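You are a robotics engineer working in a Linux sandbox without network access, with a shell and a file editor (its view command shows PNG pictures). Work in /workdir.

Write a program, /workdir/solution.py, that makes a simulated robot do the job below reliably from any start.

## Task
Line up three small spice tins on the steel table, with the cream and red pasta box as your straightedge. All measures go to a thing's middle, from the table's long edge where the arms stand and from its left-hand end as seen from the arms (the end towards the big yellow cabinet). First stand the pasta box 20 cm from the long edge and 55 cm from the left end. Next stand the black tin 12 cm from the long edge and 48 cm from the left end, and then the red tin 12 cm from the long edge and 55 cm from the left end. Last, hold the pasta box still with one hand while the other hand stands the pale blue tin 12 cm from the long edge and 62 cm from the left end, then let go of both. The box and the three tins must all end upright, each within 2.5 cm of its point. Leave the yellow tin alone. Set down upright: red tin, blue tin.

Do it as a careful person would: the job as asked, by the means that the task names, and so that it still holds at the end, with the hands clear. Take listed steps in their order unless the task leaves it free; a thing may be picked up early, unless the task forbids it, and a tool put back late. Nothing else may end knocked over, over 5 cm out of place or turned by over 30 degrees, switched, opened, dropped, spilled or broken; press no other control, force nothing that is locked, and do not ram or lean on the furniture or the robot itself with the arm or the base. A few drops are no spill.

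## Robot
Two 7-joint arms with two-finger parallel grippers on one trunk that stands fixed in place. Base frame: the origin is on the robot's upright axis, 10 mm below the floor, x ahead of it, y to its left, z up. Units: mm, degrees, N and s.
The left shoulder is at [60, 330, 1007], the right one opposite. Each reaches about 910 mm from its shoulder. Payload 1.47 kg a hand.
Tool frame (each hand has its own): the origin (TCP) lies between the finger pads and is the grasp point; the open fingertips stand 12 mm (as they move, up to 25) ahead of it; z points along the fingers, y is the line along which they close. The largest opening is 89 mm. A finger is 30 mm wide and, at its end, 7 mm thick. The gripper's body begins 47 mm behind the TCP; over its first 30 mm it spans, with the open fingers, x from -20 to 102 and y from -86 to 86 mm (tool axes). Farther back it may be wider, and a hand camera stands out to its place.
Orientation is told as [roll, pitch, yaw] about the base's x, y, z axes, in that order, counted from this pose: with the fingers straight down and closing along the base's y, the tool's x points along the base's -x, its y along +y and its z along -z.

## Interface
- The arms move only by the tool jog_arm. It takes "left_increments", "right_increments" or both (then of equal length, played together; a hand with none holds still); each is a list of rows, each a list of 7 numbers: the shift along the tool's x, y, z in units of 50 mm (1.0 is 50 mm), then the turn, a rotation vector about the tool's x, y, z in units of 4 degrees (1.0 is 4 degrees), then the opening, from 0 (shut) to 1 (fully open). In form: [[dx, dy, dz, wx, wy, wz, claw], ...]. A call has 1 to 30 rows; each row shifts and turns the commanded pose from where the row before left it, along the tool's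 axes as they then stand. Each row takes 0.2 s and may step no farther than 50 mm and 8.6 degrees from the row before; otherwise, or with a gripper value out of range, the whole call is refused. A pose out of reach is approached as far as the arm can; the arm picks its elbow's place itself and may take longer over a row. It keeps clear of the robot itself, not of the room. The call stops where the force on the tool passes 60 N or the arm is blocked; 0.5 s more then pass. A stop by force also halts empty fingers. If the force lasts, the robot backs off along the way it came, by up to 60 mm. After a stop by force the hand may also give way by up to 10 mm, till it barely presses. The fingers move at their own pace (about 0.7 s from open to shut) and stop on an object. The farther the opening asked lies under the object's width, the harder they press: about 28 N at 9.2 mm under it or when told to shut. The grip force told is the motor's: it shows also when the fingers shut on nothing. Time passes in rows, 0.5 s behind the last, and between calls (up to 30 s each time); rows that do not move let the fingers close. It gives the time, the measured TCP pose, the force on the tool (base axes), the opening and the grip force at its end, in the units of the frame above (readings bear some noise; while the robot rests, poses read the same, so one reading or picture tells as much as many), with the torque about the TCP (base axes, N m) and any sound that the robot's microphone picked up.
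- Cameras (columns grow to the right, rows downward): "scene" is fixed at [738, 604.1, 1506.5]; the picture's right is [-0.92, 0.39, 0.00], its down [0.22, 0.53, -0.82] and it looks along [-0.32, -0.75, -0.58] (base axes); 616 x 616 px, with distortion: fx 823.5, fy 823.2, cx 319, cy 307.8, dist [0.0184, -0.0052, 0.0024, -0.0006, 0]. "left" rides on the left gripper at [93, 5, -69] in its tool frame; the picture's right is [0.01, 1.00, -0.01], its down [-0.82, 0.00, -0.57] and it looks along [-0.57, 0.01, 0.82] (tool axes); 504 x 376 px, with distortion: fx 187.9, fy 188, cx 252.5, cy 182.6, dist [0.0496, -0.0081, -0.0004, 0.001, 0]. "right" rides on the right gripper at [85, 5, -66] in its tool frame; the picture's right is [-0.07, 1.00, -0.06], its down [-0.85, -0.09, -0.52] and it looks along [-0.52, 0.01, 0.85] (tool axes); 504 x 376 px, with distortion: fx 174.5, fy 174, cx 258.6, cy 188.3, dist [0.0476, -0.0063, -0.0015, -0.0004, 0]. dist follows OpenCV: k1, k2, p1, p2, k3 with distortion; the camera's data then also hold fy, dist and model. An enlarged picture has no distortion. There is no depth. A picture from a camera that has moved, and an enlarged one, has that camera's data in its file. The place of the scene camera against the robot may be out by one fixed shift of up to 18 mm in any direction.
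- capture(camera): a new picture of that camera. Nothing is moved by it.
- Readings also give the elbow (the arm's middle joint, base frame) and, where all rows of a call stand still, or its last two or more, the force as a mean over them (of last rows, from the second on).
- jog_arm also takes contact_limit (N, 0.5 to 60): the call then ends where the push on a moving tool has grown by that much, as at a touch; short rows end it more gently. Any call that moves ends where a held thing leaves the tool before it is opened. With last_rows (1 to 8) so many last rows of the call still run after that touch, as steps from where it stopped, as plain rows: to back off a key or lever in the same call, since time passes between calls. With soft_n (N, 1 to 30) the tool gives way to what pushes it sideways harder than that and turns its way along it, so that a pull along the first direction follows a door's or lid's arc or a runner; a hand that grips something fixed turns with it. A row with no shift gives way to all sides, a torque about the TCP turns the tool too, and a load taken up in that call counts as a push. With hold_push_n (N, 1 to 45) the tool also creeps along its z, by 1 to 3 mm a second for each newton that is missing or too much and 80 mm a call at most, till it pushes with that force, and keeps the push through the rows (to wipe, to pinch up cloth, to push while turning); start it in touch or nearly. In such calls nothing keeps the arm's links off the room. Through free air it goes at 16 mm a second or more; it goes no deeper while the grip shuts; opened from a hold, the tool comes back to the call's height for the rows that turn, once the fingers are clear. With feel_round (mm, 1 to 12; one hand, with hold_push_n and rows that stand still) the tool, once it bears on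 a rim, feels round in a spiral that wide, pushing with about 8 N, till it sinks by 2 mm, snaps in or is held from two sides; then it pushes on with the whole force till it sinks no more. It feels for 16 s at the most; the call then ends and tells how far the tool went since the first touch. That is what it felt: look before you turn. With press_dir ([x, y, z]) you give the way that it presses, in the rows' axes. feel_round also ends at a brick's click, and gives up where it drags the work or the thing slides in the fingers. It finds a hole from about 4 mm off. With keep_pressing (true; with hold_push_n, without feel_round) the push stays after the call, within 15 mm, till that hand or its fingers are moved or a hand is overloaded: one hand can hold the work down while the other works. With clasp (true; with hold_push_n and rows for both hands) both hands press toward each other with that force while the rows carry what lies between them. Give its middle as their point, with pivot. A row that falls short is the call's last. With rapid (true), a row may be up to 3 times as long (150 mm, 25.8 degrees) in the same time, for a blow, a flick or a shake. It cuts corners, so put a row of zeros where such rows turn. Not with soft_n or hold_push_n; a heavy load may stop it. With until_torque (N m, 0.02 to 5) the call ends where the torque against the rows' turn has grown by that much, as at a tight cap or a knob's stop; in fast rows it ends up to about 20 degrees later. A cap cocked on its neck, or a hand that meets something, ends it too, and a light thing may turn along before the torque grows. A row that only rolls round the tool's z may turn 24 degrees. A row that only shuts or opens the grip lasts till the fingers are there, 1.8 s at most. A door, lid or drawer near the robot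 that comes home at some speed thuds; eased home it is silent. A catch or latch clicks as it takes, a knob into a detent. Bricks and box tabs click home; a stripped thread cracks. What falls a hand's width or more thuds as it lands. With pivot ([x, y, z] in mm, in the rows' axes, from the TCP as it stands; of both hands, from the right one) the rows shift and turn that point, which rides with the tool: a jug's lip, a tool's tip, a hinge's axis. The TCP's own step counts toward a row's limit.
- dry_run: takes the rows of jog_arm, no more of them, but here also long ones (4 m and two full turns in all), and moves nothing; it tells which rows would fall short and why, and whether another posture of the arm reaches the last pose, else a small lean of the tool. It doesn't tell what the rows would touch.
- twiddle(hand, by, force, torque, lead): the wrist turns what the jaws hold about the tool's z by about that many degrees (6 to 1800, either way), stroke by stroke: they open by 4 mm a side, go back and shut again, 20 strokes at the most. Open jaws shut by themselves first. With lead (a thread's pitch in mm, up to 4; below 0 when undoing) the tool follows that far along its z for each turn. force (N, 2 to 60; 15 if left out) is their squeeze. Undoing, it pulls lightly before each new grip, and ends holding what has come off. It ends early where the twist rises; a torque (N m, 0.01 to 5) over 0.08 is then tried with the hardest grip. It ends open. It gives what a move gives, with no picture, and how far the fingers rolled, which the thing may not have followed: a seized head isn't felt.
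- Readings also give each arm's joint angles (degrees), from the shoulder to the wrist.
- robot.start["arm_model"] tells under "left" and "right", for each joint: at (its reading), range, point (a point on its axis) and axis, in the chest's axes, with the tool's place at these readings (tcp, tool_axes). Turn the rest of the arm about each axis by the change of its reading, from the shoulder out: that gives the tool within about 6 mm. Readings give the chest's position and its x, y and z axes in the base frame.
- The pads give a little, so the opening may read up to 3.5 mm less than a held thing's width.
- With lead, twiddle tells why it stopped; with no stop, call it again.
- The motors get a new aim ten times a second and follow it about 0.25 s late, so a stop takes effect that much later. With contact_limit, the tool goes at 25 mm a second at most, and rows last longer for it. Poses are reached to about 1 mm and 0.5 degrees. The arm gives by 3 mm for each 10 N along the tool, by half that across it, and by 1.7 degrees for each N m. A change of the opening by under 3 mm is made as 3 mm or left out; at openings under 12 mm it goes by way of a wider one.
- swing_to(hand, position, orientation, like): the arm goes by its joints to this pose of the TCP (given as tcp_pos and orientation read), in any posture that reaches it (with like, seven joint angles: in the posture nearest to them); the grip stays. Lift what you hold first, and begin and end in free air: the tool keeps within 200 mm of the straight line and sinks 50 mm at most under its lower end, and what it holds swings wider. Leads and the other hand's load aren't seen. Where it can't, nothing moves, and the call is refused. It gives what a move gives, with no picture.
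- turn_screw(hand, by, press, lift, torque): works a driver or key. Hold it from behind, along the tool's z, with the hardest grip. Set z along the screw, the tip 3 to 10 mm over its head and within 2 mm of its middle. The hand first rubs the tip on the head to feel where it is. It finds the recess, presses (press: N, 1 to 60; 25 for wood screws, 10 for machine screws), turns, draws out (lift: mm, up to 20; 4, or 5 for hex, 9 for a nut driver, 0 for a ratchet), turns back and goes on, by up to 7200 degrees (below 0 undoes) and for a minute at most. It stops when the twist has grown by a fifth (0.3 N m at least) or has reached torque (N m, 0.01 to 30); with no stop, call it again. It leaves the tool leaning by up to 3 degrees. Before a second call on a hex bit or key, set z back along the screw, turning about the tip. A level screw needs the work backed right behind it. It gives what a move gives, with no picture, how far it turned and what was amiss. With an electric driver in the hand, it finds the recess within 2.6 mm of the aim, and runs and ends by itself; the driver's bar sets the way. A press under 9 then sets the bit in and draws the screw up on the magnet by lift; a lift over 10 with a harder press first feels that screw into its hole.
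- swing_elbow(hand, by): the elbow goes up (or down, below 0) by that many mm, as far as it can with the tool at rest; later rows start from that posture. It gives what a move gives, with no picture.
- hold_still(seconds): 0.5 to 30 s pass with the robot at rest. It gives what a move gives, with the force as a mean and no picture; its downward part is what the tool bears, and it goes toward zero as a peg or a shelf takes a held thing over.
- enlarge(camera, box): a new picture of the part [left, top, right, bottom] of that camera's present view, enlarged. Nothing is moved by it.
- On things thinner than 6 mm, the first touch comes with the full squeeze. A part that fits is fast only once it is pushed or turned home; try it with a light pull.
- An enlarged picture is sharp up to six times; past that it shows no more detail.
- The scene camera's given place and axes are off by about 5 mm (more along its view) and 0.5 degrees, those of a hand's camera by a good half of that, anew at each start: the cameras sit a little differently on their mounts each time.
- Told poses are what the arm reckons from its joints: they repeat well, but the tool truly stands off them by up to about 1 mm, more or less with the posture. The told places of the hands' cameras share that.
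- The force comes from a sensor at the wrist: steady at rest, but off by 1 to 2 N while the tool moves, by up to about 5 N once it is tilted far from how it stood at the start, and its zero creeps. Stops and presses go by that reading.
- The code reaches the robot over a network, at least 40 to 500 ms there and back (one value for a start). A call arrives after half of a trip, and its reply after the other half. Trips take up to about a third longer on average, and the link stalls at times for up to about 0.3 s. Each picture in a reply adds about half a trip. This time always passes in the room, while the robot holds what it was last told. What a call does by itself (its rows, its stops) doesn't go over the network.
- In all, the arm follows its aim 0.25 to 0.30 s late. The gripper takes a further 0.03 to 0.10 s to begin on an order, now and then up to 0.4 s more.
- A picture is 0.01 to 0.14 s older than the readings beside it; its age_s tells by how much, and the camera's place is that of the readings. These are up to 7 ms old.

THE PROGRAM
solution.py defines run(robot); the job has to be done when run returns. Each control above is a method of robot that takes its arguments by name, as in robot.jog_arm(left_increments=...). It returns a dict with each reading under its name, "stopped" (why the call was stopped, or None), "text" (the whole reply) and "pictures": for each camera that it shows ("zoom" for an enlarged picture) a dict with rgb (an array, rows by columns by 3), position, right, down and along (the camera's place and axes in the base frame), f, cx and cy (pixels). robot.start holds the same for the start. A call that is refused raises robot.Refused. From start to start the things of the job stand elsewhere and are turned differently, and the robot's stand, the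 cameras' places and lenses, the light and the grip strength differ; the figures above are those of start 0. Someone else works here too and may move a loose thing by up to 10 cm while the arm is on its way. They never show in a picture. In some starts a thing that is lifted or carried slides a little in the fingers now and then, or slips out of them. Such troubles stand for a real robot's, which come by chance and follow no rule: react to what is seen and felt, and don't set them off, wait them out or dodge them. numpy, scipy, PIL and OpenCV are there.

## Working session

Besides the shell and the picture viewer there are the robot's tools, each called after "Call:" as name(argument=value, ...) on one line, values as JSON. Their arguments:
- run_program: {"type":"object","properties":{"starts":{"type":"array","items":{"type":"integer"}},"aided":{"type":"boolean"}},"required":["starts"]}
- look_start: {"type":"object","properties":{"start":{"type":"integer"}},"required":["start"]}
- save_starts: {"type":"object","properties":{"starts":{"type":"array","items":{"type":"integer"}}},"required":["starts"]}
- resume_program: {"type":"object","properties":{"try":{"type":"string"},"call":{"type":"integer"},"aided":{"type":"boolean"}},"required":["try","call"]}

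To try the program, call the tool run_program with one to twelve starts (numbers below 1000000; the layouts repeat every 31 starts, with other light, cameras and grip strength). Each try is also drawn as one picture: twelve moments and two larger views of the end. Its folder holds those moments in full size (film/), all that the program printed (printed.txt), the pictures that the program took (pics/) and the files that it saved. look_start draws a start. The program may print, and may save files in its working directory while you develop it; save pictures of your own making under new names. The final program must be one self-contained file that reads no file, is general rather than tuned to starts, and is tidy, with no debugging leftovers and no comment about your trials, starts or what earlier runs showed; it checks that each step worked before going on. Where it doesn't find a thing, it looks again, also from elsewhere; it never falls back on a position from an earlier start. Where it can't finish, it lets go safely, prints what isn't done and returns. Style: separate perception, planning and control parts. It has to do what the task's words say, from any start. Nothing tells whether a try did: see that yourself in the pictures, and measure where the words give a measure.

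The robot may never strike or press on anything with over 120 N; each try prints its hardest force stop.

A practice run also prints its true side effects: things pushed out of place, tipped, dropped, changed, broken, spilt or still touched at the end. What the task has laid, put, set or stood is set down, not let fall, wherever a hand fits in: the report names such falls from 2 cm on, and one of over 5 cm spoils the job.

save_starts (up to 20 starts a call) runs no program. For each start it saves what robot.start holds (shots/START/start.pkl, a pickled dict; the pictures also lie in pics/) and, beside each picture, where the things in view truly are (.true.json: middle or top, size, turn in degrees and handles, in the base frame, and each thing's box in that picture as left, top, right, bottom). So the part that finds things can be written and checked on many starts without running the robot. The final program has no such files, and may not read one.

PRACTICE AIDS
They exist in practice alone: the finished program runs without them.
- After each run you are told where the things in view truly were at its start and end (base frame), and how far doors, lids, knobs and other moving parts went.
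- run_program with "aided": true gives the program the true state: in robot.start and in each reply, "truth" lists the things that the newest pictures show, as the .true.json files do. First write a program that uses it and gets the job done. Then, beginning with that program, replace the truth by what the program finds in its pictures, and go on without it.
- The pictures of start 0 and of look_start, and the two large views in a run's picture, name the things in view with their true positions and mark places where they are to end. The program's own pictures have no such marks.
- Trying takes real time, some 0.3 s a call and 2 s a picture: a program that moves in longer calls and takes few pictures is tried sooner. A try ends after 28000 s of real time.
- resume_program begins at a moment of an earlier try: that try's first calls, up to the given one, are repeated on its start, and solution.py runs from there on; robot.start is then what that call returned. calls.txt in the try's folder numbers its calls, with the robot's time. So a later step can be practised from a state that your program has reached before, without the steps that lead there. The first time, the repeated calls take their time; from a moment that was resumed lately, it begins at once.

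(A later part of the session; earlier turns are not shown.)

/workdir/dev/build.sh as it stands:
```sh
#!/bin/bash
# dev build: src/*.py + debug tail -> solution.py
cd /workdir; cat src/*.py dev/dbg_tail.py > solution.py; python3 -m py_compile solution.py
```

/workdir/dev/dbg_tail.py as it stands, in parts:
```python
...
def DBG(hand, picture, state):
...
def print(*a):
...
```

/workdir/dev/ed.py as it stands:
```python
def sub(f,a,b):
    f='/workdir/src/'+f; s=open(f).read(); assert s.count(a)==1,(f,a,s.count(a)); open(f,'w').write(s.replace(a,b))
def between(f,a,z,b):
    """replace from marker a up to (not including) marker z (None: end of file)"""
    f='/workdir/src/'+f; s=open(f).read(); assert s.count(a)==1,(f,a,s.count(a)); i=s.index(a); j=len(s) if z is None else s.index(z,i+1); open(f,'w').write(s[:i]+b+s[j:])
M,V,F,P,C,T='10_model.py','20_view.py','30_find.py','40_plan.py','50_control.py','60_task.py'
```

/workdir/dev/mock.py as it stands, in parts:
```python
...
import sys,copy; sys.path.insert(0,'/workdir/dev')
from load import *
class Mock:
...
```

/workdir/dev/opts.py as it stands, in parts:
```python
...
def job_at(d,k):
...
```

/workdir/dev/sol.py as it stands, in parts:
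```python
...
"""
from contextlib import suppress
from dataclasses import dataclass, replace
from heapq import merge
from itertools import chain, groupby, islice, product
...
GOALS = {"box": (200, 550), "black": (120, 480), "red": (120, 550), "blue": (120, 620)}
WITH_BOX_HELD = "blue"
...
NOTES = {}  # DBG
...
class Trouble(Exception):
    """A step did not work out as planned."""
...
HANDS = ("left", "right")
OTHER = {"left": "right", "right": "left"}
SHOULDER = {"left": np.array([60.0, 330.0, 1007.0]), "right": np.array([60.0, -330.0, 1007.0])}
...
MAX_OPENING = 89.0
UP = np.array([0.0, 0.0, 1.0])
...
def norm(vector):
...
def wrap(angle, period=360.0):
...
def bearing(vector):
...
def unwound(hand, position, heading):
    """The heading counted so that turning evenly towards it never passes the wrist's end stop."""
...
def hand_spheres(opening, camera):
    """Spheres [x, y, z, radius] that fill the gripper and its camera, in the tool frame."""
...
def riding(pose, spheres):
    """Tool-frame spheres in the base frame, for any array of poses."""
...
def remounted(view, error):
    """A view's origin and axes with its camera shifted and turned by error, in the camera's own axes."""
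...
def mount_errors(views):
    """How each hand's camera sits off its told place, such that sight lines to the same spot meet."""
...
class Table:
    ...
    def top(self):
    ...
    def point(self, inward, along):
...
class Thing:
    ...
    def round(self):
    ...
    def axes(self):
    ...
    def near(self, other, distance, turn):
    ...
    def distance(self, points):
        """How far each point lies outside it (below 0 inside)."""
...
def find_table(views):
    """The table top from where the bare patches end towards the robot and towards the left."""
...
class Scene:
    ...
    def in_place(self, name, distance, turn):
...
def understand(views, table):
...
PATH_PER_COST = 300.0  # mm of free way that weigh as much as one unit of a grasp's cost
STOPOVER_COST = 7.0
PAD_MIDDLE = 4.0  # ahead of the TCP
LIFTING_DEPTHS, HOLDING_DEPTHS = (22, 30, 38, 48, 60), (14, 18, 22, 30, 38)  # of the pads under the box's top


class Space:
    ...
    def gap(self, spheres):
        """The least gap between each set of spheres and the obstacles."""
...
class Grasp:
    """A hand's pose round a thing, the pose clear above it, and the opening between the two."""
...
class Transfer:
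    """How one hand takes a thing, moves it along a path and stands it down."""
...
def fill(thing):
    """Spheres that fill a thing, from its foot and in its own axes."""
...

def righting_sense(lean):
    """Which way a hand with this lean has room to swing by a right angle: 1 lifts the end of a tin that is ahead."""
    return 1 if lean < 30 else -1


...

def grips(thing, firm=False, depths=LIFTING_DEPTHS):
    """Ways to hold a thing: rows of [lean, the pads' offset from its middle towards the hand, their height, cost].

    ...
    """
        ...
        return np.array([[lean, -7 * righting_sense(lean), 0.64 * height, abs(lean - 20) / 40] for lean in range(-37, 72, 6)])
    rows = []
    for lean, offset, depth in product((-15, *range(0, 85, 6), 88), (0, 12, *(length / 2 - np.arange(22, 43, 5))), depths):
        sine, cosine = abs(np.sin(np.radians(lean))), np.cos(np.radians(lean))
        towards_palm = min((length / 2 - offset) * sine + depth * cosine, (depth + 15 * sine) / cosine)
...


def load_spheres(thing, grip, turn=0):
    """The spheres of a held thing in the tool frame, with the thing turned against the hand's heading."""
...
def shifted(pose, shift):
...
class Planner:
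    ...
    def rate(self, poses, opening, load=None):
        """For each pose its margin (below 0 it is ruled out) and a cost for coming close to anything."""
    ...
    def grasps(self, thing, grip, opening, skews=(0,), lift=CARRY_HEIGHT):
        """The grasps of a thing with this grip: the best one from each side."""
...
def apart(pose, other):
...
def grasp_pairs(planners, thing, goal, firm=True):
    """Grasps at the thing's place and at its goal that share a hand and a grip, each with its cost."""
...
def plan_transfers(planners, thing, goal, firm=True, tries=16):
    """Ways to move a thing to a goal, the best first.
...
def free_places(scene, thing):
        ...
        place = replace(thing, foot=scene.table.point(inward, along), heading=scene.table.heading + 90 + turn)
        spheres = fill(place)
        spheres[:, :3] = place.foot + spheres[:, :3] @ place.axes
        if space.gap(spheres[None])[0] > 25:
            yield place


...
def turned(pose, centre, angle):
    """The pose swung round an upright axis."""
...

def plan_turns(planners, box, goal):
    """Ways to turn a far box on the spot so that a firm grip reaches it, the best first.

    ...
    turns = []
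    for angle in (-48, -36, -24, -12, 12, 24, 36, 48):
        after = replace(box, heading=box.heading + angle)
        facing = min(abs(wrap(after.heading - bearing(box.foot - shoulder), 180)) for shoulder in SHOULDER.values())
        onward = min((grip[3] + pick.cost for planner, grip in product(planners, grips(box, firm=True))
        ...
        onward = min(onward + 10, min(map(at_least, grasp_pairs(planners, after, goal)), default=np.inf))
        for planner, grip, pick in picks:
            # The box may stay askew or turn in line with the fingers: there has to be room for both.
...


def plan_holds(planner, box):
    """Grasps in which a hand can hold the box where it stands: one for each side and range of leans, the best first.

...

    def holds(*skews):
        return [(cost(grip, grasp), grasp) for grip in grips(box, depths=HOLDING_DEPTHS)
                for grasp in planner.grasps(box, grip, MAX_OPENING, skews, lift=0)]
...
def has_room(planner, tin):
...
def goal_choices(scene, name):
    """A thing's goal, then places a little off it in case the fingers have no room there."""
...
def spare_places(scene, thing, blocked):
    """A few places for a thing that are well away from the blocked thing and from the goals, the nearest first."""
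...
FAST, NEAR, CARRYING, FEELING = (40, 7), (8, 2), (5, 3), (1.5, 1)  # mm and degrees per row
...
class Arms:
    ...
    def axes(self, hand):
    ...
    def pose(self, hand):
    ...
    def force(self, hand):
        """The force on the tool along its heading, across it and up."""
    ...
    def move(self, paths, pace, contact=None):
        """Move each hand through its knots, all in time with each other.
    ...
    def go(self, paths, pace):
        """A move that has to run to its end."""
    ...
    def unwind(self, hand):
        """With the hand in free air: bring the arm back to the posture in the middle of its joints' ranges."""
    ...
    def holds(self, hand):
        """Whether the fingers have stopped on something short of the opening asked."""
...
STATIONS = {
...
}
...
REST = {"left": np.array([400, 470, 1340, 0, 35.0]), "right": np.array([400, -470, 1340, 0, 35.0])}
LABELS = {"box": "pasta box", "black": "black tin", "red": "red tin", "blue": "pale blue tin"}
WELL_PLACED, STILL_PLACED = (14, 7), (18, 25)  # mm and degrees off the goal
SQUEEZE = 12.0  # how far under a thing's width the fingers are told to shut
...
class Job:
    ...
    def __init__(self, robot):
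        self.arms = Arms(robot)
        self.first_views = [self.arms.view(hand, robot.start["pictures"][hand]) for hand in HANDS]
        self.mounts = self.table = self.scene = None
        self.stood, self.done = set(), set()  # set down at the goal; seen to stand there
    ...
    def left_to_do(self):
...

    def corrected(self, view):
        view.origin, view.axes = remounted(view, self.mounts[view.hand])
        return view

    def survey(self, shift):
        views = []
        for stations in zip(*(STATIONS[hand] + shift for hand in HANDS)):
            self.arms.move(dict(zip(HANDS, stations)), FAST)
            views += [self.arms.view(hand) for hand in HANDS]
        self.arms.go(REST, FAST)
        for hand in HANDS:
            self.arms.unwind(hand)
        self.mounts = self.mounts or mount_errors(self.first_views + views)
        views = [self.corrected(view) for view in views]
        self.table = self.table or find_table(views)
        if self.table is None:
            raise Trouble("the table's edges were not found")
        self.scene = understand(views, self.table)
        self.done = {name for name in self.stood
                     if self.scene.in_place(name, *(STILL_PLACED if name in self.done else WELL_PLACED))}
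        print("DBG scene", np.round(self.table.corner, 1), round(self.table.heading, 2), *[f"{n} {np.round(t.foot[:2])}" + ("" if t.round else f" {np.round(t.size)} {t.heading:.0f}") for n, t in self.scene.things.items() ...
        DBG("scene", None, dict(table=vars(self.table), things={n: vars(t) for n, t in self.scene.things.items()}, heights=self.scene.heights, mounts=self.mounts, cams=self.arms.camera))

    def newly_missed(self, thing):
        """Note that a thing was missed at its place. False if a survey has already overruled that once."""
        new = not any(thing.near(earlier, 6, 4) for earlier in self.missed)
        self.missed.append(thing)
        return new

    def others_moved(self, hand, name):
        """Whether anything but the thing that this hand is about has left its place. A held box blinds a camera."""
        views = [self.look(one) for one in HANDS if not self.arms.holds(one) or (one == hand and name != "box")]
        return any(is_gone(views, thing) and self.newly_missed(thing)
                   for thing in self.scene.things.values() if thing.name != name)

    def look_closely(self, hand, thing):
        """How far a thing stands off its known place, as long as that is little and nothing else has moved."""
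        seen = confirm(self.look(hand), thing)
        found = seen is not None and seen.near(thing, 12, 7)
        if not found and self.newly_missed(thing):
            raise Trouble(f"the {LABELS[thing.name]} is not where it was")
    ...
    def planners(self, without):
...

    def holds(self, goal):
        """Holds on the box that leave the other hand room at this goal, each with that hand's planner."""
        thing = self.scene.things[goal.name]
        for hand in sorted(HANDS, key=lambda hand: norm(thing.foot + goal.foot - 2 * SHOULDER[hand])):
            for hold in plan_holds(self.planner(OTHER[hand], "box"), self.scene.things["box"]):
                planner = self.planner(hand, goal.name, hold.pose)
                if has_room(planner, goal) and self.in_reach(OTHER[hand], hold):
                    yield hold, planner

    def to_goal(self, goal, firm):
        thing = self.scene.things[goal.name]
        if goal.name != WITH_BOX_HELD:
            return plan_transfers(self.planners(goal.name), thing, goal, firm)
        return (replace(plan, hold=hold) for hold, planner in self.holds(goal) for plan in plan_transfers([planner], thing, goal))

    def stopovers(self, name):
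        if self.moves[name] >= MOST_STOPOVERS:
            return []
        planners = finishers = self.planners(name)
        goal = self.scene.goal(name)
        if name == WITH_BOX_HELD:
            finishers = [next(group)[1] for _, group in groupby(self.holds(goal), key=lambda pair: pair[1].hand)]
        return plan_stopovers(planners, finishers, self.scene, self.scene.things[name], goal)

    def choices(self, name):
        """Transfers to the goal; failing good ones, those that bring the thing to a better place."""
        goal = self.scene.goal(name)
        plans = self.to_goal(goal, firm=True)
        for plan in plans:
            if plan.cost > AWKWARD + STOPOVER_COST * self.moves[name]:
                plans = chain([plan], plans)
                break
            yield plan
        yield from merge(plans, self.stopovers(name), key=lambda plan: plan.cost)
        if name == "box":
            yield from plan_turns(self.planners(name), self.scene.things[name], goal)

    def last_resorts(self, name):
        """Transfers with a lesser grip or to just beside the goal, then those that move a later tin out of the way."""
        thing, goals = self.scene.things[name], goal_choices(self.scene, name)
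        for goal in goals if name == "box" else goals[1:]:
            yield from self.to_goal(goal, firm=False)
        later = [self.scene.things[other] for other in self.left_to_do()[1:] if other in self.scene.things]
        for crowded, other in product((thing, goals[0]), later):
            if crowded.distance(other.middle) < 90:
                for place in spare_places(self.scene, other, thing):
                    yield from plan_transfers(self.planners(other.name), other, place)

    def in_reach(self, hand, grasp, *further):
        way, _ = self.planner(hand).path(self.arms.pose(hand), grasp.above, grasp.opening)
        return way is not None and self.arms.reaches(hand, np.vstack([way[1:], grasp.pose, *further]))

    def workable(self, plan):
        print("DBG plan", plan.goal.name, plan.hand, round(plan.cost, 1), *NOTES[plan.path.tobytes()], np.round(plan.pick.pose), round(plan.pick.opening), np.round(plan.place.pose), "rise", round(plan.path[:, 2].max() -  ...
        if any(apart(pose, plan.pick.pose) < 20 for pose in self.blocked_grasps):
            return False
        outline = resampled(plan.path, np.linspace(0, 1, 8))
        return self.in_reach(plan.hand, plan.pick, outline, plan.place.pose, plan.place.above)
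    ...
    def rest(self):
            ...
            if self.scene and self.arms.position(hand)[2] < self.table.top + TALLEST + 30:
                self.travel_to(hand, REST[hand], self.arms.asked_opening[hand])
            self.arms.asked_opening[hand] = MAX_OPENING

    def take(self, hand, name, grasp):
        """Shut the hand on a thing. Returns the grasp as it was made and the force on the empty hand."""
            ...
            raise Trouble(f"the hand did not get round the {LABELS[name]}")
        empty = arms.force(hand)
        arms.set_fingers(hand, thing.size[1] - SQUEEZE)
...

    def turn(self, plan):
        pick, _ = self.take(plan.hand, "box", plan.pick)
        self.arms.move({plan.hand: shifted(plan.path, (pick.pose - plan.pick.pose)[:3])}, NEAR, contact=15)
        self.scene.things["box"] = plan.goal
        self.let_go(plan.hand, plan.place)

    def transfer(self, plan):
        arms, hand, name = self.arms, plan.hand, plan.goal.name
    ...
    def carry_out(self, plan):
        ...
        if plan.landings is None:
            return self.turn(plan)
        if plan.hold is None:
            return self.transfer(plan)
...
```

View /workdir/dev/m1.png

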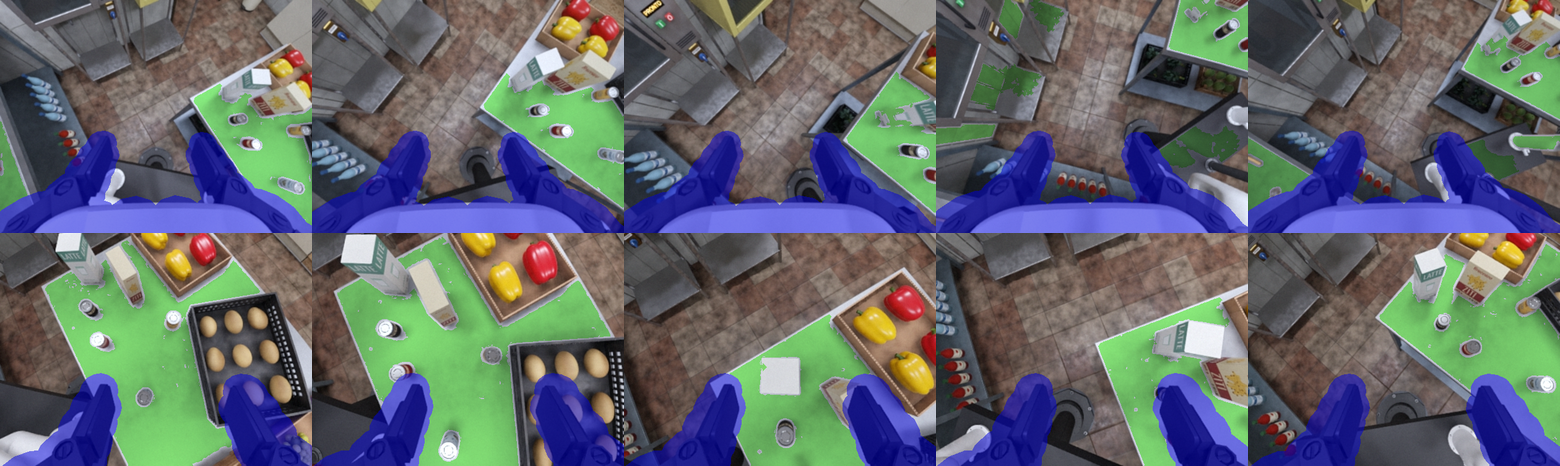

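View /workdir/dev/m0.png

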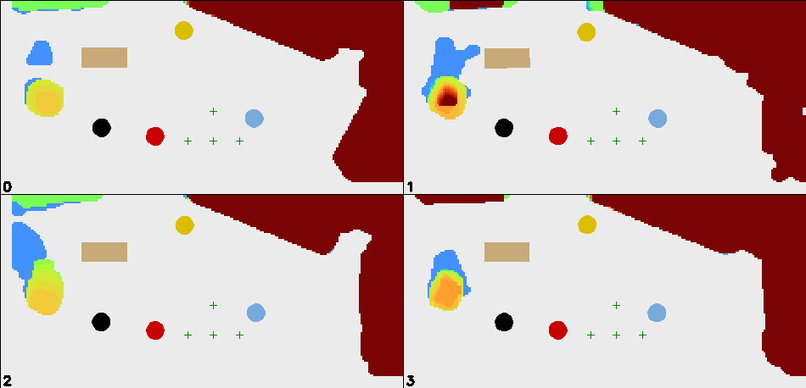

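```bash
cd /workdir && cat > /tmp/e4.py <<'EOF'
import sys; sys.path.insert(0,'/workdir/dev')
from ed import *
sub(M,'from contextlib import suppress\n','from contextlib import suppress\nfrom copy import copy\n')

# ---- planning
sub(P,'''LIFTING_DEPTHS, HOLDING_DEPTHS = (22, 30, 38, 48, 60), (14, 18, 22, 30, 38)  # of the pads under the box's top
''','''# Where the pads may lie on the box: how far in from its end, and how far under its top.
FOR_MOVING = (22, 27, 32, 37, 42), (22, 30, 38, 48, 60)
FOR_HOLDING = (12, 17, 22, 29, 36, 42), (14, 18, 22, 30, 38, 50)
''')
sub(P,'def grips(thing, firm=False, depths=LIFTING_DEPTHS):','def grips(thing, firm=False, spots=FOR_MOVING):')
sub(P,'''    rows = []
    for lean, offset, depth in product((-15, *range(0, 85, 6), 88), (0, 12, *(length / 2 - np.arange(22, 43, 5))), depths):
''','''    rows, (insets, depths) = [], spots
    for lean, offset, depth in product((-15, *range(0, 85, 6), 88), (0, 12, *(length / 2 - np.array(insets))), depths):
''')
sub(P,'grips(box, depths=HOLDING_DEPTHS)','grips(box, spots=FOR_HOLDING)')
sub(P,'''def plan_turns(planners, box, goal):
''','''def cost_onward(planners, box, goal):
    """How hard it is to bring the box to its goal; where no firm grip reaches it, how little it points at a shoulder."""
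    facing = min(abs(wrap(box.heading - bearing(box.foot - shoulder), 180)) for shoulder in SHOULDER.values())
    taking = min((grip[3] + pick.cost for planner, grip in product(planners, grips(box, firm=True))
                  for pick in planner.grasps(box, grip, MAX_OPENING)), default=30 + facing / 3)
    return min(taking + 10, min(map(at_least, grasp_pairs(planners, box, goal)), default=np.inf))


def plan_turns(planners, box, goal):
''')
between(P,'        facing = min(abs(wrap(after.heading','        for planner, grip, pick in picks:','        onward = cost_onward(planners, after, goal)\n')
sub(P,'''    for angle in (-48, -36, -24, -12, 12, 24, 36, 48):
''','''    for angle in (-48, -36, -24, -12, 12, 24, 36, 48) if picks else ():
''')
sub(P,'''def plan_holds(planner, box):
''','''def plan_pushes(planners, box, goal):
    """Ways to turn a box that the fingers cannot get round, the best first.

    The shut fingers push one of its ends, so low that it slides instead of tipping.
    It swings about a point between its middle and its other end.
    """
    length, width, height = box.size
    pushes = []
    for end, face, angle in product((-1, 1), (-1, 1), (12, 22)):
        lengthwise, ahead = end * box.axes[0], face * box.axes[1]
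        *foot, heading, _ = turned(np.array([*box.foot, box.heading, 0]), box.foot - length / 3 * lengthwise, end * face * angle)
        after = replace(box, foot=np.array(foot), heading=heading)
        if planners[0].space.gap(filled(after)) < 8:
            continue
        onward = cost_onward(planners, after, goal)
        spot = box.foot + (length / 2 - 20) * lengthwise - (width / 2 + PUSH_RUN_UP + 30) * ahead + PUSH_HEIGHT * UP
        stroke = PUSH_RUN_UP + (5 / 6 * length - 20) * np.tan(np.radians(angle))
        for planner, skew, lean in product(planners, (-30, -15, 0, 15, 30), (56, 64)):
            start = np.array([*spot, unwound(planner.hand, spot, bearing(ahead) + skew), lean])
            path = shifted(start, np.linspace(0, stroke, 6)[:, None] * ahead)
            way_in = shifted(start, np.linspace(1, 0, 10)[:, None] * (height * UP - 20 * ahead))
            margin, cost = planner.rate(np.vstack([way_in, path]), 0)
            hand = riding(way_in, hand_spheres(0, planner.camera))
            if margin.min() > 0 and (box.distance(hand[..., :3]) - hand[..., 3]).min() > PUSH_RUN_UP - 6:
                ready = Grasp(start, way_in[0], 0, cost.max() + abs(skew) / 15)
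                pushes.append(Transfer(planner.hand, ready, path, ready, after, ready.cost + onward))
                NOTES[path.tobytes()] = ("PUSH", end * face * angle, "skew", skew, np.round([cost.max(), onward], 1))  # DBG
    return sorted(pushes, key=lambda push: push.cost)[:30:3]


def plan_swivels(planners, box, heading):
    """Ways to slide the box round its own middle to this heading, the best first."""
    after = replace(box, heading=heading)
    for cost, planner, grip, pick, place in sorted(grasp_pairs(planners, box, after), key=at_least)[:40:4]:
        angle = place.pose[3] - pick.pose[3]
        path = np.array([turned(pick.pose, box.foot, part) for part in np.linspace(0, angle, 8)])
        if abs(angle) < 90 and planner.rate(path[1:], box.size[1], load_spheres(box, grip))[0].min() > 0:
            NOTES[path.tobytes()] = ("SWIVEL", round(angle), "offset", round(grip[1]))  # DBG
            yield Transfer(planner.hand, pick, path, place, after, cost)


def plan_holds(planner, box):
''')
sub(P,'STOPOVER_COST = 7.0\n','STOPOVER_COST = 7.0\nPUSH_HEIGHT, PUSH_RUN_UP = 37.0, 12.0\n')
sub(P,'''def righting_sense(lean):
''','''def filled(thing):
    """The spheres that fill a thing where it stands."""
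    spheres = fill(thing)
    spheres[:, :3] = thing.foot + spheres[:, :3] @ thing.axes
    return spheres[None]


def righting_sense(lean):
''')
sub(P,'''        spheres = fill(place)
        spheres[:, :3] = place.foot + spheres[:, :3] @ place.axes
        if space.gap(spheres[None])[0] > 25:
''','''        if space.gap(filled(place)) > 25:
''')

# ---- task
sub(T,'''LABELS = {''','''STATIONS_FACE = np.array([650.0, -120.0, 0.0])  # stations and rests swing along where the work lies far from here
LABELS = {''')
sub(T,'WELL_PLACED, STILL_PLACED = (14, 7), (18, 25)  # mm and degrees off the goal','WELL_PLACED, STILL_PLACED, STILL_STRAIGHT = (14, 7), (18, 65), (18, 15)  # mm and degrees off the goal')
sub(T,'''        self.first_views = [self.arms.view(hand, robot.start["pictures"][hand]) for hand in HANDS]
''','''        self.first_views = [self.arms.view(hand, robot.start["pictures"][hand]) for hand in HANDS]
''')
between(T,'    def corrected(self, view):','        print("DBG scene"','''    def corrected(self, view):
        view = copy(view)
        view.origin, view.axes = remounted(view, self.mounts[view.hand])
        return view

    def swing(self, hand):
        """How far, in coarse steps, the hand's stations are swung round its shoulder to face the work."""
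        work = self.table.point(*GOALS["box"]) if self.table else STATIONS_FACE
        return 25 * round(wrap(bearing(work - SHOULDER[hand]) - bearing(STATIONS_FACE - SHOULDER[hand])) / 25)

    def swung(self, hand, pose):
        return turned(pose, SHOULDER[hand], self.swing(hand))

    def tour(self, shift):
        """The views from all stations. The hands end at their rests."""
        views = []
        for stations in zip(*(STATIONS[hand] + shift for hand in HANDS)):
            self.arms.move({hand: self.swung(hand, pose) for hand, pose in zip(HANDS, stations)}, FAST)
            views += [self.arms.view(hand) for hand in HANDS]
        self.arms.go({hand: self.swung(hand, REST[hand]) for hand in HANDS}, FAST)
        for hand in HANDS:
            self.arms.unwind(hand)
        return views

    def locate_table(self, views):
        self.mounts = mount_errors(self.first_views + views)
        self.table = find_table([self.corrected(view) for view in views]) or self.table
        if self.table is None:
            raise Trouble("the table's edges were not found")

    def survey(self, shift):
        views = self.tour(shift)
        if self.table is None:
            self.locate_table(views)
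            if any(map(self.swing, HANDS)):
                earlier, views = views, self.tour(shift)
                self.locate_table(earlier + views)
        self.scene = understand([self.corrected(view) for view in views], self.table)
        self.done = {name for name in self.stood
                     if self.scene.in_place(name, *(STILL_PLACED if name in self.done else WELL_PLACED))}
        # The box may have been swivelled for a hand to hold it; in the end it is to run along the row again.
        if not self.left_to_do() and not self.scene.in_place("box", *STILL_STRAIGHT):
            self.done.remove("box")
''')
between(T,'    def holds(self, goal):','    def to_goal','''    def holds(self, goal):
        """Holds on the box that leave the other hand room at this goal, each with that hand's planner."""
        thing = self.scene.things[goal.name]
        hands = [hand for hand in HANDS if has_room(self.planner(hand, goal.name), goal)]
        for hand in sorted(hands, key=lambda hand: norm(thing.foot + goal.foot - 2 * SHOULDER[hand])):
            for hold in plan_holds(self.planner(OTHER[hand], "box"), self.scene.things["box"]):
                planner = self.planner(hand, goal.name, hold.pose)
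                if has_room(planner, goal) and self.in_reach(OTHER[hand], hold):
                    yield hold, planner

    def could_hold(self, box, goal):
        trial = copy(self)
        trial.scene = replace(self.scene, things={**self.scene.things, "box": box})
        return any(trial.holds(goal))

    def swivels_for_a_hold(self, goal):
        """If the box cannot be held as it stands: ways to turn its end towards the farther arm, with a little to spare."""
        box = self.scene.things["box"]
        shoulder = max(SHOULDER.values(), key=lambda shoulder: norm(goal.foot - shoulder))
        sense = np.sign(wrap(bearing(box.foot - shoulder) - box.heading, 180))
        least = next((angle for angle in range(0, 50, 5)
                      if self.could_hold(replace(box, heading=box.heading + sense * angle), goal)), None)
        for spare in (10, 5, 0) if least else ():
            yield from plan_swivels(self.planners("box"), box, box.heading + sense * (least + spare))

''')
between(T,'    def choices(self, name):','    def in_reach','''    def choices(self, name):
        """Transfers to the goal; failing good ones, those that bring the thing or the box to a better place."""
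        thing, goal = self.scene.things[name], self.scene.goal(name)
        if name == "box" and thing.near(goal, WELL_PLACED[0], 90):
            yield from plan_swivels(self.planners(name), thing, goal.heading)
        plans = self.to_goal(goal, firm=True)
        for plan in plans:
            if plan.cost > AWKWARD + STOPOVER_COST * self.moves[name]:
                plans = chain([plan], plans)
                break
            yield plan
        yield from merge(plans, self.stopovers(name), key=lambda plan: plan.cost)
        if name == "box":
            yield from plan_turns(self.planners(name), thing, goal)

    def last_resorts(self, name):
        """Transfers with a lesser grip or to just beside the goal, then those that turn the box or move a later tin away."""
        thing, goals = self.scene.things[name], goal_choices(self.scene, name)
        for goal in goals if name == "box" else goals[1:]:
            yield from self.to_goal(goal, firm=False)
        if name == "box":
            yield from plan_pushes(self.planners(name), thing, goals[0])
        if name == WITH_BOX_HELD:
            yield from self.swivels_for_a_hold(goals[0])
        later = [self.scene.things[other] for other in self.left_to_do()[1:] if other in self.scene.things]
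        for crowded, other in product((thing, goals[0]), later):
            if crowded.distance(other.middle) < 90:
                for place in spare_places(self.scene, other, thing):
                    yield from plan_transfers(self.planners(other.name), other, place)

''')
sub(T,'''    def in_reach(self, hand, grasp, *further):
''','''    def in_reach(self, hand, grasp, *further):
        if any(apart(pose, grasp.pose) < 20 for pose in self.blocked_grasps):
            return False
''')
sub(T,'''        if any(apart(pose, plan.pick.pose) < 20 for pose in self.blocked_grasps):
            return False
''','')
sub(T,'self.travel_to(hand, REST[hand], self.arms.asked_opening[hand])','self.travel_to(hand, self.swung(hand, REST[hand]), self.arms.asked_opening[hand])')
between(T,'    def take(self, hand, name, grasp):','        empty = arms.force(hand)','''    def approach(self, hand, name, grasp):
        """Bring the hand down to a thing. Returns the grasp as a close look has corrected it."""
        self.travel_to(hand, grasp.above, grasp.opening)
        shift = self.look_closely(hand, self.scene.things[name])
        grasp = replace(grasp, pose=shifted(grasp.pose, shift), above=shifted(grasp.above, shift))
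        if self.arms.move({hand: [grasp.above, grasp.pose]}, NEAR, contact=7):
            self.blocked_grasps.append(grasp.pose)
            self.arms.go({hand: grasp.above}, NEAR)
            raise Trouble(f"the hand did not get to the {LABELS[name]}")
        return grasp

    def take(self, hand, name, grasp):
        """Shut the hand on a thing. Returns the grasp as it was made and the force on the empty hand."""
        arms, thing = self.arms, self.scene.things[name]
        grasp = self.approach(hand, name, grasp)
''')
sub(T,'''    def turn(self, plan):
''','''    def push(self, plan):
        ready = self.approach(plan.hand, "box", plan.pick)
        self.arms.move({plan.hand: shifted(plan.path, (ready.pose - plan.pick.pose)[:3])}, FEELING, contact=12)
        self.scene.things["box"] = plan.goal
        self.arms.go({plan.hand: [ready.pose, ready.above]}, NEAR)

    def turn(self, plan):
''')
sub(T,'''        self.scene.things["box"] = plan.goal
        self.let_go(plan.hand, plan.place)
''','''        self.scene.things["box"] = plan.goal
        self.stood.add("box")
        self.let_go(plan.hand, plan.place)
''')
sub(T,'''            return self.turn(plan)
''','''            return self.turn(plan) if plan.pick.opening else self.push(plan)
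''')
EOF
python3 /tmp/e4.py && dev/build.sh && cd dev && cat > plan1.py <<'EOF'
from opts import *
import builtins
j=job_at(sys.argv[1],int(sys.argv[2])); sol.print=lambda *a: builtins.print(*a) if 'plan' in str(a[0]) else None
t0=time.time(); p=j.plan(sys.argv[3]); print(round(time.time()-t0),p.goal,p.pick.above,p.path[-1])
j.scene.things[p.goal.name]=p.goal
for _ in range(int(sys.argv[4]) if sys.argv[4:] else 0):
    p=j.plan(sys.argv[3]); j.scene.things[p.goal.name]=p.goal
EOF
python3 plan1.py 027_start28 0 box 2 & python3 plan1.py 027_start90 0 box 2; wait
```

```text
Traceback (most recent call last):
  File "/workdir/dev/plan1.py", line 3, in <module>
    j=job_at(sys.argv[1],int(sys.argv[2])); sol.print=lambda *a: builtins.print(*a) if 'plan' in str(a[0]) else None
  File "/workdir/dev/opts.py", line 5, in job_at
    L=runlog(d); m=Mock(L,k); sol.print=lambda *a:None
                   ~~~~^^^^^
  File "/workdir/dev/mock.py", line 7, in __init__
    s.scene=copy.deepcopy(run_scenes(L)[k][0]); s.scene.heights=height_map(survey_views(L,k),s.scene.table,s.scene.things.values()); s.pics={h:[p for hh,p,_ in L if hh==h and p is not None] for h in HANDS}
            ^^^^^^^^^^^^^
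AttributeError: 'function' object has no attribute 'deepcopy'
Traceback (most recent call last):
  File "/workdir/dev/plan1.py", line 3, in <module>
    j=job_at(sys.argv[1],int(sys.argv[2])); sol.print=lambda *a: builtins.print(*a) if 'plan' in str(a[0]) else None
  File "/workdir/dev/opts.py", line 5, in job_at
    L=runlog(d); m=Mock(L,k); sol.print=lambda *a:None
                   ~~~~^^^^^
  File "/workdir/dev/mock.py", line 7, in __init__
    s.scene=copy.deepcopy(run_scenes(L)[k][0]); s.scene.heights=height_map(survey_views(L,k),s.scene.table,s.scene.things.values()); s.pics={h:[p for hh,p,_ in L if hh==h and p is not None] for h in HANDS}
            ^^^^^^^^^^^^^
AttributeError: 'function' object has no attribute 'deepcopy'
```

```bash
cd /workdir/dev && sed -i 's/^from load import \*/from load import *\nimport copy/' mock.py && (python3 plan1.py 027_start28 0 box 2 > /tmp/a.txt 2>&1 & python3 plan1.py 027_start90 0 box 2 > /tmp/b.txt 2>&1; wait; cat /tmp/a.txt /tmp/b.txt | sed 's/  */ /g')
```

```text
DBG plan box left 54.6 PUSH -22 skew 30 [ 1.6 51. ] [739. 263. 934. 30. 56.] 0 [739. 263. 934. 30. 56.] rise 0
88 Thing(name='box', foot=array([827.7, 210.2, 897.2]), size=array([138.9, 58.4, 201.3]), heading=np.float64(68.23100931257841), lying=False) [ 718.9 262.6 1135.4 30.2 56. ] [789.6 262.9 934.2 30.2 56. ]
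DBG plan box left 20.5 TURN -24 skew -21 [3.5 0.5 7.8] offset 47 depth 60 [ 807. 163. 1039. 47. 84.] 89 [ 790. 176. 1039. 23. 84.] rise 0
DBG plan box left 15.6 [11.3 2.5 2.7 4.3] offset 37 depth 30 [ 798. 182. 1070. 44. 60.] 89 [ 701. -8. 1070. -90. 60.] rise 30
DBG plan box left 54.7 PUSH -22 skew 30 [ 1.6 51.1] [738. 262. 937. 30. 56.] 0 [738. 262. 937. 30. 56.] rise 0
118 Thing(name='box', foot=array([826.3, 210.4, 900.2]), size=array([137.3, 56.5, 202.2]), heading=np.float64(68.49602047515218), lying=False) [ 718.5 261.5 1139.4 30.5 56. ] [788.6 262.1 937.2 30.5 56. ]
DBG plan box left 20.3 TURN -24 skew -21 [3.4 0.5 7.6] offset 47 depth 60 [ 807. 164. 1043. 47. 84.] 89 [ 789. 176. 1043. 23. 84.] rise 0
DBG plan box left 14.2 [9.9 1.4 1.7 4.3] offset 42 depth 30 [ 794. 179. 1074. 44. 60.] 89 [ 701. -5. 1074. -89. 60.] rise 30
```

Call:
run_program(starts=[28,90,27,58])

```text
start 28: the program ran to its end; ended at 605 s after 315 calls; force stops 0; side effects: none; picture: runs/028_start28/film.png
truly, at the start (base frame, mm): pasta box middle [810.0, 213.0, 1000.0], turned 90.0 degrees; sorting table edge top [631.0, -199.0, 898.0], turned 90.0 degrees; pepper tin middle [583.0, 263.0, 929.0], turned -79.0 degrees; chilli powder tin middle [567.0, 125.0, 929.0], turned 169.0 degrees; aniseed tin middle [724.0, -299.0, 929.0], turned 44.0 degrees
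truly, at the end (base frame, mm): pasta box middle [700.0, -51.0, 1000.0], turned -90.0 degrees; sorting table edge top [631.0, -199.0, 898.0], turned 90.0 degrees; pepper tin middle [621.0, 21.0, 929.0], turned -109.0 degrees; chilli powder tin middle [621.0, -50.0, 929.0], turned -168.0 degrees; aniseed tin middle [621.0, -121.0, 929.0], turned 67.0 degrees

start 90: the program ran to its end; ended at 630 s after 315 calls; force stops 0; side effects: none; picture: runs/028_start90/film.png
truly, at the start (base frame, mm): pasta box middle [810.0, 213.0, 1000.0], turned 90.0 degrees; sorting table edge top [631.0, -199.0, 898.0], turned 90.0 degrees; pepper tin middle [583.0, 263.0, 929.0], turned -79.0 degrees; chilli powder tin middle [567.0, 125.0, 929.0], turned 169.0 degrees; aniseed tin middle [724.0, -299.0, 929.0], turned 44.0 degrees
truly, at the end (base frame, mm): pasta box middle [700.0, -51.0, 1000.0], turned -90.0 degrees; sorting table edge top [631.0, -199.0, 898.0], turned 90.0 degrees; pepper tin middle [620.0, 19.0, 929.0], turned -102.0 degrees; chilli powder tin middle [622.0, -50.0, 929.0], turned 146.0 degrees; aniseed tin middle [621.0, -120.0, 929.0], turned 67.0 degrees

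start 27: the program ran to its end; ended at 775 s after 404 calls; force stops 0; side effects: none; picture: runs/028_start27/film.png
truly, at the start (base frame, mm): pasta box middle [684.0, -466.0, 987.0], turned 41.0 degrees; sorting table edge top [209.0, -597.0, 899.0], turned 41.0 degrees; pepper tin middle [567.0, -318.0, 930.0], turned -116.0 degrees; chilli powder tin middle [443.0, -397.0, 930.0], turned 111.0 degrees; aniseed tin middle [273.0, -605.0, 930.0], turned 45.0 degrees; pine nut tin middle [569.0, -662.0, 930.0], turned 41.0 degrees; potato middle [446.0, -833.0, 928.0], turned -80.0 degrees; potato middle [564.0, -792.0, 936.0], turned 120.0 degrees; potato middle [324.0, -871.0, 936.0], turned -136.0 degrees
truly, at the end (base frame, mm): pasta box middle [368.0, -552.0, 987.0], turned 41.0 degrees; sorting table edge top [209.0, -597.0, 899.0], turned 41.0 degrees; pepper tin middle [369.0, -445.0, 930.0], turned -93.0 degrees; chilli powder tin middle [316.0, -490.0, 930.0], turned 120.0 degrees; aniseed tin middle [264.0, -537.0, 930.0], turned 68.0 degrees
Looking again: the pasta box was held up on its way and set down
Looking again: the black tin is not where it was

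start 58: the program ran to its end; ended at 708 s after 349 calls; force stops 0; side effects: none; picture: runs/028_start58/film.png
truly, at the start (base frame, mm): pasta box middle [684.0, -466.0, 987.0], turned 41.0 degrees; sorting table edge top [209.0, -597.0, 899.0], turned 41.0 degrees; pepper tin middle [567.0, -318.0, 930.0], turned -116.0 degrees; chilli powder tin middle [443.0, -397.0, 930.0], turned 111.0 degrees; aniseed tin middle [273.0, -605.0, 930.0], turned 45.0 degrees; pine nut tin middle [569.0, -662.0, 930.0], turned 41.0 degrees; potato middle [446.0, -833.0, 928.0], turned -80.0 degrees; potato middle [564.0, -792.0, 936.0], turned 120.0 degrees; potato middle [324.0, -871.0, 936.0], turned -136.0 degrees
truly, at the end (base frame, mm): pasta box middle [367.0, -552.0, 987.0], turned 41.0 degrees; sorting table edge top [209.0, -597.0, 899.0], turned 41.0 degrees; pepper tin middle [370.0, -444.0, 930.0], turned -146.0 degrees; chilli powder tin middle [315.0, -489.0, 930.0], turned 126.0 degrees; aniseed tin middle [265.0, -536.0, 930.0], turned 67.0 degrees
Looking again: the black tin was not found
```

```bash
cd /workdir && for d in runs/028_*; do echo == $d; grep "DBG plan\|dry\|refused\|DBG scene" $d/dbg.txt | sed 's/  */ /g; s/^DBG //' | cut -c1-230 | head -16; done
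```

```text
== runs/028_start27
scene [653.1 -41.7 896.2] -49.18 box [ 683. -466.] [121. 52. 176.] 41 yellow [ 568. -663.] blue [ 271. -606.] red [ 443. -398.] black [ 566. -319.] done set()
plan box right 3.9 [2.6 0.8 0.6 1.3] offset 0 depth 30 [ 682. -467. 1046. 41. 18.] 89 [ 367. -553. 1046. 41. 18.] rise 30
scene [653.1 -41.7 896.2] -49.18 box [ 533. -507.] [121. 52. 177.] 41 red [ 442. -398.] blue [ 272. -607.] yellow [ 569. -662.] black [ 566. -319.] done set()
plan box right 2.4 [1.7 0.8 0.8 0.7] offset 0 depth 38 [ 533. -507. 1039. 41. 0.] 89 [ 368. -553. 1039. 41. 0.] rise 30
scene [653.1 -41.7 896.2] -49.18 box [ 367. -553.] [122. 52. 176.] 41 red [ 442. -398.] yellow [ 568. -663.] blue [ 271. -607.] black [ 567. -319.] done {'box'}
plan black right 5.5 [4. 1. 2.8 1.5] offset 0 depth 29 [ 567. -318. 933. -113. 23.] 89 [ 369. -445. 933. -120. 23.] rise 30
scene [653.1 -41.7 896.2] -49.18 box [ 368. -553.] [122. 52. 176.] 41 black [ 528. -400.] yellow [ 568. -663.] blue [ 272. -607.] red [ 443. -398.] done {'box'}
plan black right 5.8 [4. 1. 2.7 1.7] offset 0 depth 29 [ 530. -399. 933. -142. 23.] 89 [ 369. -445. 933. -120. 23.] rise 30
scene [653.1 -41.7 896.2] -49.18 box [ 367. -553.] [122. 52. 176.] 41 yellow [ 568. -663.] blue [ 272. -607.] red [ 443. -398.] black [ 368. -445.] done {'black', 'box'}
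plan red right 9.2 [7.1 0.4 5.4 2.1] offset 0 depth 29 [ 444. -396. 933. 60. -25.] 89 [ 316. -490. 933. 75. -25.] rise 30
scene [653.1 -41.7 896.2] -49.18 box [ 367. -553.] [122. 52. 176.] 41 yellow [ 568. -663.] blue [ 271. -607.] black [ 368. -444.] red [ 314. -489.] done {'black', 'box', 'red'}
plan box right 2.4 SWIVEL 45 offset 0 [ 367. -553. 1038. 41. 0.] 89 [ 367. -553. 1038. 86. 0.] rise 0
scene [653.1 -41.7 896.2] -49.18 box [ 367. -552.] [121. 52. 176.] 86 yellow [ 568. -663.] red [ 316. -492.] blue [ 271. -607.] black [ 368. -443.] done {'black', 'box', 'red'}
plan blue right 2.2 [1.8 0.2 0.5 0.4] offset 0 depth 29 [ 268. -608. 931. 15. 53.] 89 [ 260. -540. 931. 38. 53.] rise 30 hold [ 371. -500. 1035. -94. 84.]
scene [653.1 -41.7 896.2] -49.18 box [ 367. -553.] [121. 52. 176.] 86 red [ 315. -491.] blue [ 263. -539.] yellow [ 568. -663.] black [ 367. -445.] done {'black', 'blue', 'red'}
plan box right 2.4 SWIVEL -45 offset 0 [ 367. -553. 1038. 86. 0.] 89 [ 367. -553. 1038. 41. 0.] rise 0
== runs/028_start28
scene [498. 499.9 896.9] 0.33 box [810. 213.] [139. 59. 201.] 90 yellow [889. 33.] blue [ 725. -299.] black [584. 262.] red [568. 126.] done set()
plan box left 54.7 PUSH -22 skew 30 [ 1.6 51.1] [739. 262. 934. 30. 56.] 0 [739. 262. 934. 30. 56.] rise 0
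scene [498. 499.9 896.9] 0.33 box [832. 213.] [139. 58. 202.] 76 yellow [889. 33.] black [584. 263.] blue [ 725. -299.] red [567. 126.] done set()
plan box left 23.1 TURN -36 skew -30 [4.8 1.1 7.7] offset 47 depth 60 [ 818. 164. 1039. 46. 88.] 89 [ 792. 181. 1039. 10. 88.] rise 0
scene [498. 499.9 896.9] 0.33 box [833. 209.] [137. 58. 203.] 40 yellow [889. 33.] black [584. 263.] blue [ 725. -299.] red [568. 126.] done set()
plan box left 14.1 [9.5 1.2 1.6 4.5] offset 42 depth 30 [ 799. 180. 1072. 40. 60.] 89 [ 701. -4. 1072. -90. 60.] rise 30
scene [498. 499.9 896.9] 0.33 box [701. -51.] [140. 59. 202.] 90 yellow [889. 33.] blue [ 725. -299.] red [568. 126.] black [584. 263.] done {'box'}
plan black left 5.0 [3.3 0.6 1.8 1.7] offset 0 depth 29 [583. 261. 933. 52. 41.] 89 [618. 20. 933. 23. 41.] rise 30
scene [498. 499.9 896.9] 0.33 box [701. -51.] [140. 59. 202.] 90 yellow [889. 33.] blue [ 725. -299.] red [568. 127.] black [621. 21.] done {'box', 'black'}
plan red left 8.4 [7. 0.9 5.3 1.4] offset 0 depth 29 [566. 126. 933. 22. 35.] 89 [620. -51. 933. 45. 35.] rise 30
scene [498. 499.9 896.9] 0.33 box [701. -51.] [140. 59. 203.] 90 yellow [889. 33.] red [620. -49.] blue [ 725. -299.] black [621. 22.] done {'box', 'red', 'black'}
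plan blue right 7.7 [6.5 0.5 5.6 1.2] offset 0 depth 29 [ 724. -300. 933. 60. 23.] 89 [ 621. -121. 933. 82. 23.] rise 30 hold [ 701. 1. 1051. -90. 66.]
scene [498. 499.9 896.9] 0.33 box [701. -51.] [141. 59. 203.] 90 yellow [889. 33.] blue [ 622. -120.] black [620. 23.] red [620. -49.] done {'box', 'red', 'blue', 'black'}
== runs/028_start58
scene [653.1 -43.1 899.2] -49.35 box [ 682. -467.] [120. 51. 177.] 41 yellow [ 567. -665.] red [ 441. -400.] blue [ 271. -609.] black [ 566. -320.] done set()
plan box right 3.9 [2.6 0.8 0.6 1.3] offset 0 depth 30 [ 681. -468. 1050. 41. 18.] 89 [ 365. -554. 1050. 41. 18.] rise 30
scene [653.1 -43.1 899.2] -49.35 box [ 367. -554.] [120. 50. 177.] 41 yellow [ 566. -666.] red [ 442. -401.] blue [ 271. -609.] black [ 566. -321.] done {'box'}
plan black right 5.5 [4. 1. 2.5 1.5] offset 0 depth 29 [ 567. -320. 936. -105. 23.] 89 [ 368. -446. 936. -135. 23.] rise 30
scene [653.1 -43.1 899.2] -49.35 box [ 367. -554.] [120. 50. 176.] 41 yellow [ 566. -666.] red [ 442. -400.] black [ 370. -443.] blue [ 270. -608.] done {'black', 'box'}
plan red right 8.0 [5.8 0.4 4.1 2.2] offset 0 depth 29 [ 443. -398. 936. 60. -25.] 89 [ 314. -491. 936. 75. -25.] rise 30
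scene [653.1 -43.1 899.2] -49.35 box [ 367. -554.] [120. 50. 177.] 41 yellow [ 566. -665.] red [ 311. -492.] black [ 369. -442.] blue [ 271. -609.] done {'black', 'red', 'box'}
plan box right 2.4 SWIVEL 45 offset 0 [ 367. -554. 1042. 41. 0.] 89 [ 367. -554. 1042. 86. 0.] rise 0
scene [653.1 -43.1 899.2] -49.35 box [ 366. -553.] [120. 50. 177.] 86 yellow [ 566. -666.] black [ 369. -442.] red [ 312. -493.] blue [ 270. -609.] done {'black', 'red', 'box'}
plan blue right 2.2 [1.8 0.2 0.5 0.4] offset 0 depth 29 [ 267. -609. 934. 15. 53.] 89 [ 258. -540. 934. 37. 53.] rise 30 hold [ 370. -501. 1039. -94. 84.]
scene [653.1 -43.1 899.2] -49.35 box [ 365. -554.] [120. 50. 177.] 87 yellow [ 566. -666.] blue [ 262. -540.] red [ 311. -493.] done {'red', 'box', 'blue'}
scene [653.1 -43.1 899.2] -49.35 box [ 365. -553.] [120. 50. 178.] 87 yellow [ 569. -663.] red [ 312. -492.] blue [ 262. -538.] black [ 369. -443.] done {'black', 'red', 'blue'}
plan box right 2.4 SWIVEL -46 offset 0 [ 365. -553. 1043. 87. 0.] 89 [ 365. -553. 1043. 41. 0.] rise 0
scene [653.1 -43.1 899.2] -49.35 box [ 365. -554.] [120. 50. 177.] 41 yellow [ 566. -666.] blue [ 262. -540.] black [ 369. -442.] red [ 313. -490.] done {'black', 'red', 'box', 'blue'}
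== runs/028_start90
scene [496.1 498.7 900.7] 0.5 box [809. 214.] [137. 57. 202.] 91 yellow [887. 33.] blue [ 725. -300.] black [582. 261.] red [567. 124.] done set()
plan box left 54.7 PUSH -22 skew 30 [ 1.6 51.1] [738. 262. 938. 31. 56.] 0 [738. 262. 938. 31. 56.] rise 0
scene [496.1 498.7 900.7] 0.5 box [830. 213.] [137. 56. 202.] 77 yellow [888. 33.] blue [ 725. -300.] black [583. 261.] red [567. 125.] done set()
plan box left 22.9 TURN -36 skew -30 [4.8 1. 7.6] offset 47 depth 60 [ 817. 164. 1043. 47. 88.] 89 [ 791. 181. 1043. 11. 88.] rise 0
scene [496.1 498.7 900.7] 0.5 box [828. 212.] [136. 57. 203.] 41 yellow [886. 33.] blue [ 725. -300.] black [582. 261.] red [567. 124.] done set()
plan box left 13.9 [9.4 1.2 1.7 4.5] offset 41 depth 30 [ 794. 183. 1076. 41. 60.] 89 [ 700. -5. 1076. -90. 60.] rise 30
scene [496.1 498.7 900.7] 0.5 box [700. -53.] [140. 57. 203.] 90 yellow [887. 33.] blue [ 726. -300.] black [583. 261.] red [566. 125.] done {'box'}
plan black left 4.6 [3.1 0.4 2.4 1.5] offset 0 depth 29 [582. 260. 937. 52. 23.] 89 [619. 19. 937. 30. 23.] rise 30
scene [496.1 498.7 900.7] 0.5 box [700. -53.] [139. 58. 203.] 90 yellow [888. 33.] blue [ 725. -300.] black [619. 19.] red [567. 125.] done {'box', 'black'}
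plan red right 9.4 [7.7 0.8 5.4 1.8] offset 0 depth 29 [ 567. 124. 937. -105. -25.] 89 [ 620. -52. 937. -128. -25.] rise 30
scene [496.1 498.7 900.7] 0.5 box [700. -53.] [139. 57. 203.] 91 yellow [887. 32.] red [622. -52.] blue [ 725. -300.] black [618. 19.] done {'box', 'black', 'red'}
plan blue right 7.2 [6.1 0.5 5.2 1.1] offset 0 depth 29 [ 724. -302. 937. 60. 23.] 89 [ 621. -122. 937. 82. 23.] rise 30 hold [ 699. -2. 1055. -89. 66.]
scene [496.1 498.7 900.7] 0.5 box [700. -52.] [139. 57. 203.] 90 yellow [887. 32.] blue [ 622. -122.] red [621. -51.] black [618. 19.] done {'box', 'black', 'blue', 'red'}
```

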